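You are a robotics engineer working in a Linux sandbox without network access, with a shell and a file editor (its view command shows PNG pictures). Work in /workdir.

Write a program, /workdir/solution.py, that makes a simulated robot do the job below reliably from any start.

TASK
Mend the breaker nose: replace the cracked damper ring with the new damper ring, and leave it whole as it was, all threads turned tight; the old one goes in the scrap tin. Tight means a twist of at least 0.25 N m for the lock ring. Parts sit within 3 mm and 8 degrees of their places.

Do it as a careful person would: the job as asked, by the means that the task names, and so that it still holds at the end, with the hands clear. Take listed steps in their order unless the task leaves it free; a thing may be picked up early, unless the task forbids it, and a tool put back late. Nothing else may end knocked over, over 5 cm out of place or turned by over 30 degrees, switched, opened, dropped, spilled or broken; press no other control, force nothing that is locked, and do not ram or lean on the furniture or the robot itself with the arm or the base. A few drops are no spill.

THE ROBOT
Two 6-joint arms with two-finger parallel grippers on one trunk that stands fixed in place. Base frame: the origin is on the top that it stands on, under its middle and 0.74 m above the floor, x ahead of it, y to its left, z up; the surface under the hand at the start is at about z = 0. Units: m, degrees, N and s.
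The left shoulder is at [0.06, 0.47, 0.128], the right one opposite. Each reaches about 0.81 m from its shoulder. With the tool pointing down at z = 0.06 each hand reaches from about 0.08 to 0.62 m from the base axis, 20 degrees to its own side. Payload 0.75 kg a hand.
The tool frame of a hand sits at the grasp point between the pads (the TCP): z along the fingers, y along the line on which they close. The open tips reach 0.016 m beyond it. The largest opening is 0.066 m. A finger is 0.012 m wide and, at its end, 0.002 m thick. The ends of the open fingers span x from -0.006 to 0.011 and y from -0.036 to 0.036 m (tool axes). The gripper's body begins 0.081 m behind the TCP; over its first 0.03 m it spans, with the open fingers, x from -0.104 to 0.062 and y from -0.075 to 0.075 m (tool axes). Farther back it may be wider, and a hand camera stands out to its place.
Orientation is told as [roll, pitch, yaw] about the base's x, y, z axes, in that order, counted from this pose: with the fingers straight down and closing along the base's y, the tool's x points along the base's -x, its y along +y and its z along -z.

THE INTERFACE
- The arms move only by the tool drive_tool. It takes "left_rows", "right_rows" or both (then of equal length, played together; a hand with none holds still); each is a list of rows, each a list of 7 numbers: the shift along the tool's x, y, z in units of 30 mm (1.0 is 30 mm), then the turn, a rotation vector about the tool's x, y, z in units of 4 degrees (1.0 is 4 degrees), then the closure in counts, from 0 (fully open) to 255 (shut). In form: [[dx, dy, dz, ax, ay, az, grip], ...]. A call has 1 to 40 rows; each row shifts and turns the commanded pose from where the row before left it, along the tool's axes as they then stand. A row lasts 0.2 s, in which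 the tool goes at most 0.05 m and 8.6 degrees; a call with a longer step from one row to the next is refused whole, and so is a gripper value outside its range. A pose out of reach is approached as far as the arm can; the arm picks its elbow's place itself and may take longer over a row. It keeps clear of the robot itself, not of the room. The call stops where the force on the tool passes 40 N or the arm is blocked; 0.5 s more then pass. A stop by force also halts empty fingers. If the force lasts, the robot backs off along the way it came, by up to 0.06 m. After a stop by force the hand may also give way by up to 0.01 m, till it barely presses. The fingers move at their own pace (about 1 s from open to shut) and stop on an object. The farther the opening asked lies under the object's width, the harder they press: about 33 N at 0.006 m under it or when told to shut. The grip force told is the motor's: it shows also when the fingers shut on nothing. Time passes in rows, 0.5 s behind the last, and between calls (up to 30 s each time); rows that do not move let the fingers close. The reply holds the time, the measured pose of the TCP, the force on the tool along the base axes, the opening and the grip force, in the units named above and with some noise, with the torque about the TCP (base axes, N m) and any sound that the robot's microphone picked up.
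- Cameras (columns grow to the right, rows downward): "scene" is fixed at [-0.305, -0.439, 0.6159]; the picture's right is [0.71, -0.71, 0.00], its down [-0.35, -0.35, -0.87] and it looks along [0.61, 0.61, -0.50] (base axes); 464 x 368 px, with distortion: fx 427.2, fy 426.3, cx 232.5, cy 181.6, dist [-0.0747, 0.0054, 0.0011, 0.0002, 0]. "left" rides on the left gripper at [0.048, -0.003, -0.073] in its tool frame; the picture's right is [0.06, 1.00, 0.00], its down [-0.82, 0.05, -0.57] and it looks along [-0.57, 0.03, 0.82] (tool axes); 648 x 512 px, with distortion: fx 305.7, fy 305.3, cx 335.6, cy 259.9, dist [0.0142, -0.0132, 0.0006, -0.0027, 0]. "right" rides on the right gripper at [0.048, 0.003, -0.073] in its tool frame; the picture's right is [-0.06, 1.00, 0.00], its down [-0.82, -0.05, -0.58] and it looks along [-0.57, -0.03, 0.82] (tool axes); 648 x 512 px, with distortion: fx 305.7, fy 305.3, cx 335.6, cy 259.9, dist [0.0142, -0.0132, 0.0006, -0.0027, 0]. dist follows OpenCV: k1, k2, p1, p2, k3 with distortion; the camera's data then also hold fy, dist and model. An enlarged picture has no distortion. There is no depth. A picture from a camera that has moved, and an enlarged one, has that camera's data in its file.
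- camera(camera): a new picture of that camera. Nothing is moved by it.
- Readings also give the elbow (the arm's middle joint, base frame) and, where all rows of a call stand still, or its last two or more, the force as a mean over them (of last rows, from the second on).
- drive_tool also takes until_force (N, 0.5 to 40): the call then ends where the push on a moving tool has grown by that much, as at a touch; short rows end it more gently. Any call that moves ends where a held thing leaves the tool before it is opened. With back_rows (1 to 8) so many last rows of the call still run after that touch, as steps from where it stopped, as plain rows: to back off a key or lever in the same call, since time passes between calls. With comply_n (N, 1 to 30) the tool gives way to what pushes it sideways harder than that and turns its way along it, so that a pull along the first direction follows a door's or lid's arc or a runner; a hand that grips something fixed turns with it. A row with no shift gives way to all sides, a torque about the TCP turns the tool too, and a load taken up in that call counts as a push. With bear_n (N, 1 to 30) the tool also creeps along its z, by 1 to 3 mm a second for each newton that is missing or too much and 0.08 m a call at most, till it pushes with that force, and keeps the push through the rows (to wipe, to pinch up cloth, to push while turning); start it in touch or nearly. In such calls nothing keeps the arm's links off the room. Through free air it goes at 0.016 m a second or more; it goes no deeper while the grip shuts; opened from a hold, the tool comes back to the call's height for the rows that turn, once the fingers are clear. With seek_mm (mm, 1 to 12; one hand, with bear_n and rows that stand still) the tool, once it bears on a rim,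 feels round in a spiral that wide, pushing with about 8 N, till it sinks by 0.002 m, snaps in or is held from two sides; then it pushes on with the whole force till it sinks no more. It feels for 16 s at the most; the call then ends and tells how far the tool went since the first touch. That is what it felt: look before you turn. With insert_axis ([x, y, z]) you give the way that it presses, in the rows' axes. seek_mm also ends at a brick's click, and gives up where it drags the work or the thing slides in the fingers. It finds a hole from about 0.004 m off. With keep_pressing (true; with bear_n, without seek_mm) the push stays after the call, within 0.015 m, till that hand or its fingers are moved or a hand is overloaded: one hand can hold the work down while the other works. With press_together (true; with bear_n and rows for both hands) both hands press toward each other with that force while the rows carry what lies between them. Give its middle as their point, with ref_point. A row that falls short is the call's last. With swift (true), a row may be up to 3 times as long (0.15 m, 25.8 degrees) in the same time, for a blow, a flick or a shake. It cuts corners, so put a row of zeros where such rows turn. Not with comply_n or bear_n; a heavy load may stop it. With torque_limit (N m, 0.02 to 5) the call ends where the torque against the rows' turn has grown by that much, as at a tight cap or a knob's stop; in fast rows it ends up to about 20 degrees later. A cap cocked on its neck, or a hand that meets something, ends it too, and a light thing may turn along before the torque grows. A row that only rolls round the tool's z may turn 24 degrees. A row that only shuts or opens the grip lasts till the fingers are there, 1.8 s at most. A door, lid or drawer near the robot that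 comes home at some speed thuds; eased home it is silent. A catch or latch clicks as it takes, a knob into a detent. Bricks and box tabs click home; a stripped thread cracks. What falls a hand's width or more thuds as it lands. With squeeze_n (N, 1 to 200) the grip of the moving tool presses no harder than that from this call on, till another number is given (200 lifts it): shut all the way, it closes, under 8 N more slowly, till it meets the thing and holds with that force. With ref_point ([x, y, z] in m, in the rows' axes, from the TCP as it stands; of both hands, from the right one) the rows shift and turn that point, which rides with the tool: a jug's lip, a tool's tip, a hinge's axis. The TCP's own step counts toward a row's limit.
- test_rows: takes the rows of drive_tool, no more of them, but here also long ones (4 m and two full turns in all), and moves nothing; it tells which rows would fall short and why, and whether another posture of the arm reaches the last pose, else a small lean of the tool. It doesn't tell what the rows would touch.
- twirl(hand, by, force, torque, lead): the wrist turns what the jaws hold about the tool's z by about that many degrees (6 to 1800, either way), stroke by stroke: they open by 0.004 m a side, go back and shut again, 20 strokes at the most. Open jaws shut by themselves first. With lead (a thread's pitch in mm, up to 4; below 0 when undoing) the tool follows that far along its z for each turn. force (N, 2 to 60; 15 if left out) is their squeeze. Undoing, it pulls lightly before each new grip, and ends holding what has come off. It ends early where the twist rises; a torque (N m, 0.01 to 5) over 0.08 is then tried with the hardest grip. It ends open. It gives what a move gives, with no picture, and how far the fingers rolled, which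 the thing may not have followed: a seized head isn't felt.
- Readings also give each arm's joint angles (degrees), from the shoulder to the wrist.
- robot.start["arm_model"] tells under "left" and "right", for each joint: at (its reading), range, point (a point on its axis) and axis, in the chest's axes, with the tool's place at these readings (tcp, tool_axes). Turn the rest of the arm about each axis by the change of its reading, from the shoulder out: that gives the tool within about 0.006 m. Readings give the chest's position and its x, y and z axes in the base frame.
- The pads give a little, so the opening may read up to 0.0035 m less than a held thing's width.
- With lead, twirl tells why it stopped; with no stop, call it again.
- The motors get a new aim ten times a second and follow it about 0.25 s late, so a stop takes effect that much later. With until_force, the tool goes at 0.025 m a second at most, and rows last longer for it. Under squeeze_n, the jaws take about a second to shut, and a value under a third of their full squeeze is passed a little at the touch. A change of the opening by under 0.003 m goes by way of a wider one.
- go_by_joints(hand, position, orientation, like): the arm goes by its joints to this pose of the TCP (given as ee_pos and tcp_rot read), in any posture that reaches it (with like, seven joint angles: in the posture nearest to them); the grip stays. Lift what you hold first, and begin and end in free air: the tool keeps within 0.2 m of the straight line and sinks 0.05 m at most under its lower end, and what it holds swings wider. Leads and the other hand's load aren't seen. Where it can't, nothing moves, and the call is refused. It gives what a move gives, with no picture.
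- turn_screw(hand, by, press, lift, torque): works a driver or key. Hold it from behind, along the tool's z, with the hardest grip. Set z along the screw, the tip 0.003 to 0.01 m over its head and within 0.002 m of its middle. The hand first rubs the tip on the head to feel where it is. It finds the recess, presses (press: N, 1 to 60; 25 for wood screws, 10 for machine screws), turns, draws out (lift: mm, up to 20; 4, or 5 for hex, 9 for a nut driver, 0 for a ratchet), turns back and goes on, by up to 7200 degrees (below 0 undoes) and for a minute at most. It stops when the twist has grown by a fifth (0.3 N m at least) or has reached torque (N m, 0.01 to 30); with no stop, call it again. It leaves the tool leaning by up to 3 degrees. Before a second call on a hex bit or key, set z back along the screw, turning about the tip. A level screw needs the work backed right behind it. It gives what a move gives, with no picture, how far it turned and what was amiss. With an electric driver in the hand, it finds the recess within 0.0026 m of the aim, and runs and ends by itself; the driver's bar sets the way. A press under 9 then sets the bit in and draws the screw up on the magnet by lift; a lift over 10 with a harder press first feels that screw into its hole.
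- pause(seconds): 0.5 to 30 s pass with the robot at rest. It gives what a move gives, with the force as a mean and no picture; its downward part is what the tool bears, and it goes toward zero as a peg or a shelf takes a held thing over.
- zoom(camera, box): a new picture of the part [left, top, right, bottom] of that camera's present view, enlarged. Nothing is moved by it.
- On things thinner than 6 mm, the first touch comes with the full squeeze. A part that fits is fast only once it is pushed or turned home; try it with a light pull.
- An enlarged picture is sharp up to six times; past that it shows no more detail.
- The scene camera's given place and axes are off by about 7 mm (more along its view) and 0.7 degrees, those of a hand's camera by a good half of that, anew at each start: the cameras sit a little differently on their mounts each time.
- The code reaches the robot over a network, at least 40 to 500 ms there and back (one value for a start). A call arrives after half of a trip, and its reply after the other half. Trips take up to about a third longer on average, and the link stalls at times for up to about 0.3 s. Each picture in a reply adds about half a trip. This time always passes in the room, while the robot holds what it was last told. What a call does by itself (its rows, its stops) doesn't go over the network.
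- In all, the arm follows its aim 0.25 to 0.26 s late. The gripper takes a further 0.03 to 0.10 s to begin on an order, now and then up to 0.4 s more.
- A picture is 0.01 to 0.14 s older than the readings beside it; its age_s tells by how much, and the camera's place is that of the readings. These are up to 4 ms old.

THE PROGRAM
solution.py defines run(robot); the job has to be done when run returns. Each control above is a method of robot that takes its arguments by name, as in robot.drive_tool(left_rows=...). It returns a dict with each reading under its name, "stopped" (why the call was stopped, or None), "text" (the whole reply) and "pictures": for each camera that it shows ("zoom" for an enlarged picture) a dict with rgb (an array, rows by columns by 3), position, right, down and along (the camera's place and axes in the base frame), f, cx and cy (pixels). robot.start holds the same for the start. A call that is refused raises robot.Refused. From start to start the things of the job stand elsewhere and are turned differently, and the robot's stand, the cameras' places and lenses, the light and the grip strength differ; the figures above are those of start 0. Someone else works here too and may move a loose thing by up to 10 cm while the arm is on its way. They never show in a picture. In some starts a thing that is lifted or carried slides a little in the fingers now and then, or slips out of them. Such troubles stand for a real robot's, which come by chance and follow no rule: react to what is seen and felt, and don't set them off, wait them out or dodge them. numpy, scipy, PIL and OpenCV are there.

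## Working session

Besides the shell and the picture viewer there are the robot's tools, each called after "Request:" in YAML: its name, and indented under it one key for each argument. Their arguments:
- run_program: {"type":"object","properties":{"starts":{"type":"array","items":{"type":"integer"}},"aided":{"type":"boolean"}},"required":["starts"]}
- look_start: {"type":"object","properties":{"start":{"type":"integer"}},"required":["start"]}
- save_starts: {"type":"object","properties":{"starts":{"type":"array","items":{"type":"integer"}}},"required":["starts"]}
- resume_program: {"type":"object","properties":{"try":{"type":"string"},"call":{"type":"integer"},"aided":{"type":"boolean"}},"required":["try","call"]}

Start 0 reads:
t: 0.0
left_ee_pos: [0.2947, 0.1975, 0.3392]
left_tcp_rot: [0.5, 0.3, -0.1]
left_force: [0.5, 0.6, -1.1]
left_wrist_torque: [0.0, 0.01, -0.06]
left_grip_width: 0.066
left_gripper_force: 0.0
left_joint angles: [49.3, 5.0, 0.0, 62.1, 0.0, 113.6, 49.2]
left_elbow: [0.1165, 0.4052, 0.422]
right_ee_pos: [0.2827, -0.0668, 0.3061]
right_tcp_rot: [-0.7, 0.4, 0.1]
right_force: [0.1, 1.5, 0.8]
right_wrist_torque: [-0.1, 0.03, -0.02]
right_grip_width: 0.066
right_gripper_force: 0.1
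right_joint angles: [61.1, 30.3, 0.0, 29.9, 0.1, 120.5, 61.0]
right_elbow: [0.1581, -0.2914, 0.3567]
chest position: [0.0002, -0.0001, 0.128]
chest axes: [[1.0, -0.0002, 0.0], [0.0002, 1.0, 0.0], [0.0, 0.0, 1.0]]
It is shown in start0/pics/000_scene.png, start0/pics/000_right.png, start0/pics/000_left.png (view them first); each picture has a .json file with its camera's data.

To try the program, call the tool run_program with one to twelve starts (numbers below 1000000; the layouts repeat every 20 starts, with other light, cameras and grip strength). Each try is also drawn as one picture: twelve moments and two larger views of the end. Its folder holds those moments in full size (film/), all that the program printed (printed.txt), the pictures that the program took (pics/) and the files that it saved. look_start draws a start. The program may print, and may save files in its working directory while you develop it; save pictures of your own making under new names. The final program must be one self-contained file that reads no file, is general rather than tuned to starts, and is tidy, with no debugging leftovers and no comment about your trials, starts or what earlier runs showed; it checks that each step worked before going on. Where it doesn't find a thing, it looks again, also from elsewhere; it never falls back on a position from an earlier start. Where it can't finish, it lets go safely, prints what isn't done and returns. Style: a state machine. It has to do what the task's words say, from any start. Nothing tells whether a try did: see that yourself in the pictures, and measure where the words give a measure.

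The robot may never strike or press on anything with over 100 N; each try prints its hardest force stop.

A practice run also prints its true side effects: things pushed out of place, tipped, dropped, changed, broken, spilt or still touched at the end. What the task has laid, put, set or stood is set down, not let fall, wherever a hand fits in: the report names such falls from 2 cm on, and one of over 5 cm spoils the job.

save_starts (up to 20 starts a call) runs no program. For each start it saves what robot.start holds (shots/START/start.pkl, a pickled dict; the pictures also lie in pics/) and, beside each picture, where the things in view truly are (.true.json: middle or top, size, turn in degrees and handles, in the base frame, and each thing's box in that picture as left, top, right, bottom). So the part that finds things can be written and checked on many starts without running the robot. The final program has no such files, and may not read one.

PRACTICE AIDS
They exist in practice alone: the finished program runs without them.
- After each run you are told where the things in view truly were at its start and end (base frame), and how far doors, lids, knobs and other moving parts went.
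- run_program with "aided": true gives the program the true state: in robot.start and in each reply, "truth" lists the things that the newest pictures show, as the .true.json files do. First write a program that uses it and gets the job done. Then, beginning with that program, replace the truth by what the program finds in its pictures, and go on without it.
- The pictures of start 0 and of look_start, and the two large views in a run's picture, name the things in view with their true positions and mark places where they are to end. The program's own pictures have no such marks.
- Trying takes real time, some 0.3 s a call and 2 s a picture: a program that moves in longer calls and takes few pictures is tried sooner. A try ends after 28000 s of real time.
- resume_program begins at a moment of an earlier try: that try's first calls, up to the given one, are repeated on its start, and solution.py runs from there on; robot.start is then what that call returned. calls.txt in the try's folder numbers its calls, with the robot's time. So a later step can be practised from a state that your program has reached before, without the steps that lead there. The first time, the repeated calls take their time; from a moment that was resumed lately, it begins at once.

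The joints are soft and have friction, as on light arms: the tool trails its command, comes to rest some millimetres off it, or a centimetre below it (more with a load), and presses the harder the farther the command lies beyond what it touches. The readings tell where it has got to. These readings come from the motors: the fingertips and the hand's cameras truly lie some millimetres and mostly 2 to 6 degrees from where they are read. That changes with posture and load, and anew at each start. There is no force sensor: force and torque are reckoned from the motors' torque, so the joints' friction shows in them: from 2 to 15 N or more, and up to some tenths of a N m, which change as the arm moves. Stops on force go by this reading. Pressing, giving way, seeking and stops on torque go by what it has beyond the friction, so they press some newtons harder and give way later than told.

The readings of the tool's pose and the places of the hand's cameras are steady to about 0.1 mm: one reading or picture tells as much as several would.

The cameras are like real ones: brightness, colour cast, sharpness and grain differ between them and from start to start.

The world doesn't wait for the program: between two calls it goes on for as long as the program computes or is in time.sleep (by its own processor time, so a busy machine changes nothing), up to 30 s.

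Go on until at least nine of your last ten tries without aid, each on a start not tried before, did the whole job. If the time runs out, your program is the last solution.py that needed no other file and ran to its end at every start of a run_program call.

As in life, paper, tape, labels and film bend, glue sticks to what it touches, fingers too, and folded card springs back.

```bash
cd /workdir; ls -laR . | head -50; cat start0/pics/*.json; nproc; free -g; python3 -c "import cv2, scipy, numpy; print(cv2.__version__, scipy.__version__, numpy.__version__)"; pip list 2>/dev/null
```

```text
.:
total 16
drwxr-xr-x  4 agent agent 4096 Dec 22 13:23 .
drwxr-xr-x 22 root  root  4096 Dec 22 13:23 ..
drwxr-xr-x  2 agent agent 4096 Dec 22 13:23 pics
drwxr-xr-x  3 agent agent 4096 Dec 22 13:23 start0

./pics:
total 8
drwxr-xr-x 2 agent agent 4096 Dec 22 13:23 .
drwxr-xr-x 4 agent agent 4096 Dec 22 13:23 ..

./start0:
total 12
drwxr-xr-x 3 agent agent 4096 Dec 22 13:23 .
drwxr-xr-x 4 agent agent 4096 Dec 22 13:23 ..
drwxr-xr-x 2 agent agent 4096 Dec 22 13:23 pics

./start0/pics:
total 1000
drwxr-xr-x 2 agent agent   4096 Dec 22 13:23 .
drwxr-xr-x 3 agent agent   4096 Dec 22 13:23 ..
-rw-r--r-- 1 agent agent    276 Jan  1  1970 000_left.json
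-rw-r--r-- 1 agent agent 378855 Jan  1  1970 000_left.png
-rw-r--r-- 1 agent agent    277 Jan  1  1970 000_right.json
-rw-r--r-- 1 agent agent 374922 Jan  1  1970 000_right.png
-rw-r--r-- 1 agent agent    275 Jan  1  1970 000_scene.json
-rw-r--r-- 1 agent agent 245248 Jan  1  1970 000_scene.png
{"position": [0.2483, 0.1935, 0.4124], "right": [-0.0603, 0.9981, 0.0089], "down": [0.8201, 0.0444, 0.5705], "along": [0.569, 0.0418, -0.8213], "f": 305.7, "cx": 335.6, "cy": 259.9, "fy": 305.3, "dist": [0.0142, -0.0132, 0.0006, -0.0027, 0], "model": "radial", "age_s": 0.025}{"position": [0.235, -0.0624, 0.3785], "right": [0.0564, 0.9983, -0.0115], "down": [0.8211, -0.0399, 0.5694], "along": [0.568, -0.0416, -0.822], "f": 305.7, "cx": 335.6, "cy": 259.9, "fy": 305.3, "dist": [0.0142, -0.0132, 0.0006, -0.0027, 0], "model": "radial", "age_s": 0.047}{"position": [-0.305, -0.439, 0.6159], "right": [0.7051, -0.7091, 0.0], "down": [-0.3531, -0.3512, -0.8672], "along": [0.6149, 0.6114, -0.498], "f": 427.2, "cx": 232.5, "cy": 181.6, "fy": 426.3, "dist": [-0.0747, 0.0054, 0.0011, 0.0002, 0], "model": "radial", "age_s": 0.054}2
               total        used        free      shared  buff/cache   available
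Mem:               3           0           3           0           0           3
Swap:              0           0           0
4.12.0 1.16.1 2.3.5
```

View /workdir/start0/pics/000_scene.png

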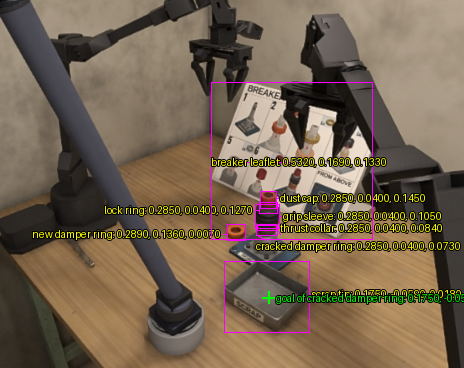

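View /workdir/start0/pics/000_right.png

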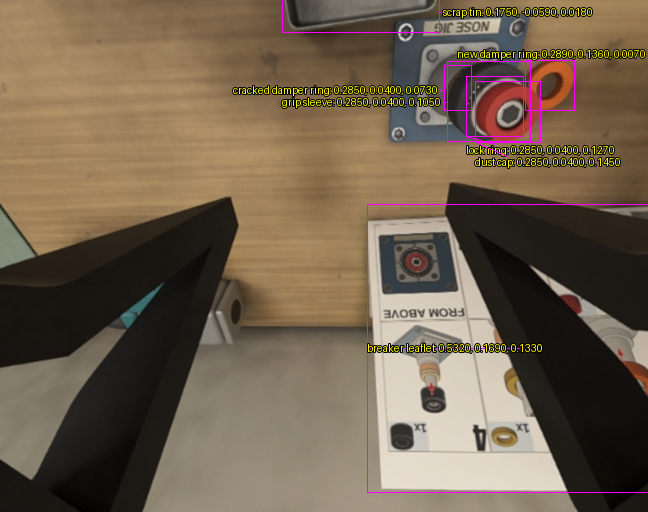

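View /workdir/start0/pics/000_left.png

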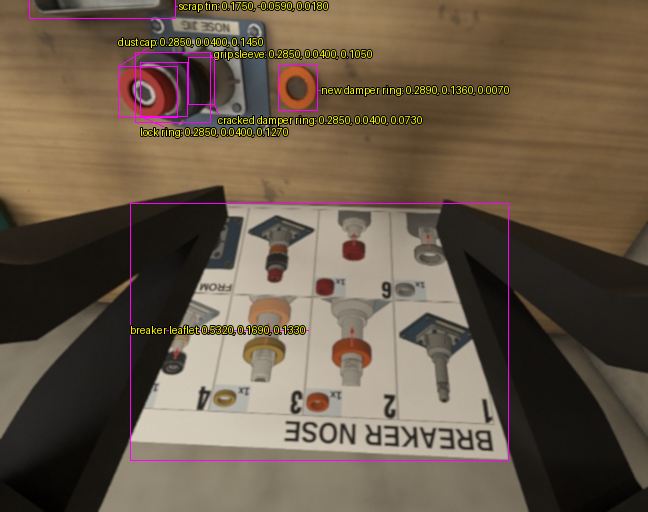

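Request:
save_starts:
  starts: [0,1,2,3,4,5,6,7,8,9,10,11,12,13,14,15,16,17,18,19]

```text
shots/0: start.pkl, pics/000_scene.true.json, pics/000_right.true.json, pics/000_left.true.json
shots/1: start.pkl, pics/000_scene.true.json, pics/000_right.true.json, pics/000_left.true.json
shots/2: start.pkl, pics/000_scene.true.json, pics/000_right.true.json, pics/000_left.true.json
shots/3: start.pkl, pics/000_scene.true.json, pics/000_right.true.json, pics/000_left.true.json
shots/4: start.pkl, pics/000_scene.true.json, pics/000_right.true.json, pics/000_left.true.json
shots/5: start.pkl, pics/000_scene.true.json, pics/000_right.true.json, pics/000_left.true.json
shots/6: start.pkl, pics/000_scene.true.json, pics/000_right.true.json, pics/000_left.true.json
shots/7: start.pkl, pics/000_scene.true.json, pics/000_right.true.json, pics/000_left.true.json
shots/8: start.pkl, pics/000_scene.true.json, pics/000_right.true.json, pics/000_left.true.json
shots/9: start.pkl, pics/000_scene.true.json, pics/000_right.true.json, pics/000_left.true.json
shots/10: start.pkl, pics/000_scene.true.json, pics/000_right.true.json, pics/000_left.true.json
shots/11: start.pkl, pics/000_scene.true.json, pics/000_right.true.json, pics/000_left.true.json
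shots/12: start.pkl, pics/000_scene.true.json, pics/000_right.true.json, pics/000_left.true.json
shots/13: start.pkl, pics/000_scene.true.json, pics/000_right.true.json, pics/000_left.true.json
shots/14: start.pkl, pics/000_scene.true.json, pics/000_right.true.json, pics/000_left.true.json
shots/15: start.pkl, pics/000_scene.true.json, pics/000_right.true.json, pics/000_left.true.json
shots/16: start.pkl, pics/000_scene.true.json, pics/000_right.true.json, pics/000_left.true.json
shots/17: start.pkl, pics/000_scene.true.json, pics/000_right.true.json, pics/000_left.true.json
shots/18: start.pkl, pics/000_scene.true.json, pics/000_right.true.json, pics/000_left.true.json
shots/19: start.pkl, pics/000_scene.true.json, pics/000_right.true.json, pics/000_left.true.json
```

```bash
cd /workdir; ls shots/0 shots/0/pics; cat shots/0/pics/000_scene.true.json; echo; python3 -c "
import pickle,pprint
d=pickle.load(open('shots/0/start.pkl','rb'))
for k,v in d.items():
    if k=='pictures':
        for c,p in v.items(): print(c,{a:(b if a!='rgb' else b.shape) for a,b in p.items()})
    else: print(k, ':', v)
"
```

```text
shots/0:
pics
start.pkl

shots/0/pics:
000_left.json
000_left.png
000_left.true.json
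000_right.json
000_right.png
000_right.true.json
000_scene.json
000_scene.png
000_scene.true.json
{"time_s": 0.0, "things": [{"name": "new damper ring", "centre": [0.289, 0.136, 0.007], "size": [0.044, 0.044, 0.014], "yaw": 169.0, "tilt": 0, "foot_top_z": [0.0, 0.014], "box": [227, 224, 245, 240]}, {"name": "thrust collar", "centre": [0.285, 0.04, 0.084], "size": [0.042, 0.042, 0.009], "yaw": -90.0, "tilt": 0, "foot_top_z": [0.08, 0.089], "box": [257, 224, 276, 230]}, {"name": "grip sleeve", "centre": [0.285, 0.04, 0.105], "size": [0.052, 0.052, 0.032], "yaw": -90.0, "tilt": 0, "foot_top_z": [0.089, 0.121], "box": [255, 204, 279, 228]}, {"name": "lock ring", "centre": [0.285, 0.04, 0.127], "size": [0.038, 0.038, 0.012], "yaw": -90.0, "tilt": 0, "foot_top_z": [0.121, 0.133], "box": [259, 202, 277, 213]}, {"name": "dust cap", "centre": [0.285, 0.04, 0.145], "size": [0.034, 0.034, 0.021], "yaw": -90.0, "tilt": 0, "foot_top_z": [0.134, 0.155], "box": [260, 191, 276, 208]}, {"name": "cracked damper ring", "centre": [0.285, 0.04, 0.073], "size": [0.044, 0.044, 0.014], "yaw": -90.0, "tilt": 0, "foot_top_z": [0.066, 0.08], "box": [256, 225, 277, 235]}, {"name": "scrap tin", "top": [0.175, -0.059, 0.004], "size": [0.124, 0.104], "yaw": -86.0}, {"name": "scrap tin", "centre": [0.175, -0.059, 0.018], "size": [0.13, 0.11, 0.035], "yaw": -86.0, "tilt": 0, "foot_top_z": [0.0, 0.035], "box": [224, 261, 309, 332]}, {"name": "breaker leaflet", "centre": [0.532, 0.169, 0.133], "size": [0.42, 0.193, 0.265], "yaw": -88.0, "tilt": 0, "foot_top_z": [0.0, 0.265], "box": [211, 82, 372, 239]}]}
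stopped : None
text : t: 0.0
left_ee_pos: [0.2947, 0.1975, 0.3392]
left_tcp_rot: [0.5, 0.3, -0.1]
left_force: [0.5, 0.6, -1.1]
left_wrist_torque: [0.0, 0.01, -0.06]
left_grip_width: 0.066
left_gripper_force: 0.0
left_joint angles: [49.3, 5.0, 0.0, 62.1, 0.0, 113.6, 49.2]
left_elbow: [0.1165, 0.4052, 0.422]
right_ee_pos: [0.2827, -0.0668, 0.3061]
right_tcp_rot: [-0.7, 0.4, 0.1]
right_force: [0.1, 1.5, 0.8]
right_wrist_torque: [-0.1, 0.03, -0.02]
right_grip_width: 0.066
right_gripper_force: 0.1
right_joint angles: [61.1, 30.3, 0.0, 29.9, 0.1, 120.5, 61.0]
right_elbow: [0.1581, -0.2914, 0.3567]
chest position: [0.0002, -0.0001, 0.128]
chest axes: [[1.0, -0.0002, 0.0], [0.0002, 1.0, 0.0], [0.0, 0.0, 1.0]]
t : 0.0
left_ee_pos : [0.2947, 0.1975, 0.3392]
left_tcp_rot : [0.5, 0.3, -0.1]
left_force : [0.5, 0.6, -1.1]
left_wrist_torque : [0.0, 0.01, -0.06]
left_grip_width : 0.066
left_gripper_force : 0.0
left_joint angles : [49.3, 5.0, 0.0, 62.1, 0.0, 113.6, 49.2]
left_elbow : [0.1165, 0.4052, 0.422]
right_ee_pos : [0.2827, -0.0668, 0.3061]
right_tcp_rot : [-0.7, 0.4, 0.1]
right_force : [0.1, 1.5, 0.8]
right_wrist_torque : [-0.1, 0.03, -0.02]
right_grip_width : 0.066
right_gripper_force : 0.1
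right_joint angles : [61.1, 30.3, 0.0, 29.9, 0.1, 120.5, 61.0]
right_elbow : [0.1581, -0.2914, 0.3567]
chest position : [0.0002, -0.0001, 0.128]
chest axes : [[1.0, -0.0002, 0.0], [0.0002, 1.0, 0.0], [0.0, 0.0, 1.0]]
scene {'position': array([-0.305 , -0.439 ,  0.6159]), 'right': array([ 0.7051, -0.7091,  0.    ]), 'down': array([-0.3531, -0.3512, -0.8672]), 'along': array([ 0.6149,  0.6114, -0.498 ]), 'f': 427.2, 'cx': 232.5, 'cy': 181.6, 'fy': 426.3, 'dist': array([-0.0747,  0.0054,  0.0011,  0.0002,  0.    ]), 'model': 'radial', 'age_s': 0.054, 'rgb': (368, 464, 3)}
right {'position': array([ 0.235 , -0.0624,  0.3785]), 'right': array([ 0.0564,  0.9983, -0.0115]), 'down': array([ 0.8211, -0.0399,  0.5694]), 'along': array([ 0.568 , -0.0416, -0.822 ]), 'f': 305.7, 'cx': 335.6, 'cy': 259.9, 'fy': 305.3, 'dist': array([ 0.0142, -0.0132,  0.0006, -0.0027,  0.    ]), 'model': 'radial', 'age_s': 0.047, 'rgb': (512, 648, 3)}
left {'position': array([0.2483, 0.1935, 0.4124]), 'right': array([-0.0603,  0.9981,  0.0089]), 'down': array([0.8201, 0.0444, 0.5705]), 'along': array([ 0.569 ,  0.0418, -0.8213]), 'f': 305.7, 'cx': 335.6, 'cy': 259.9, 'fy': 305.3, 'dist': array([ 0.0142, -0.0132,  0.0006, -0.0027,  0.    ]), 'model': 'radial', 'age_s': 0.025, 'rgb': (512, 648, 3)}
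arm_model : {'left': {'at': [49.31, 4.97, 0.0, 62.07, -0.04, 113.55, 49.19], 'range': [[-175.0, 175.0], [-104.0, 70.0], [0.0, 0.0], [2.0, 178.0], [-175.0, 175.0], [-105.0, 126.0], [-175.0, 175.0]], 'point': [[0.06, 0.47, -0.048], [0.06, 0.47, 0.0], [0.06, 0.47, 0.0], [0.1156, 0.4053, 0.2938], [0.2357, 0.2657, 0.3718], [0.2957, 0.1959, 0.4108], [0.2951, 0.1967, 0.3061]], 'axis': [[0.0, 0.0, -1.0], [0.7582, 0.652, 0.0], [0.0, 0.0, 0.0], [0.7582, 0.652, 0.0], [-0.6003, 0.6981, -0.3902], [0.758, 0.6522, 0.0006], [0.0062, -0.0081, 0.9999]], 'slides': [False, False, False, False, False, False, False], 'tcp': [0.2946, 0.1975, 0.2111], 'tool_axes': [[-1.0, 0.0009, 0.0054], [0.001, 1.0, 0.0081], [-0.0054, 0.0081, -1.0]]}, 'right': {'at': [61.11, 30.31, 0.0, 29.93, 0.05, 120.55, 60.98], 'range': [[-175.0, 175.0], [-104.0, 70.0], [0.0, 0.0], [2.0, 178.0], [-175.0, 175.0], [-105.0, 126.0], [-175.0, 175.0]], 'point': [[0.06, -0.47, -0.048], [0.06, -0.47, 0.0], [0.06, -0.47, 0.0], [0.158, -0.2924, 0.229], [0.2419, -0.1404, 0.3282], [0.2838, -0.0644, 0.3779], [0.2831, -0.0656, 0.2731]], 'axis': [[0.0, 0.0, 1.0], [-0.8755, 0.4832, 0.0], [0.0, 0.0, 0.0], [-0.8755, 0.4832, 0.0], [0.4195, 0.7601, 0.4963], [-0.8757, 0.4828, 0.0008], [-0.0073, -0.0117, -0.9999]], 'slides': [False, False, False, False, False, False, False], 'tcp': [0.2824, -0.0667, 0.1781], 'tool_axes': [[-1.0, -0.0018, 0.0066], [-0.0019, 0.9999, -0.0117], [-0.0066, -0.0117, -0.9999]]}}
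```

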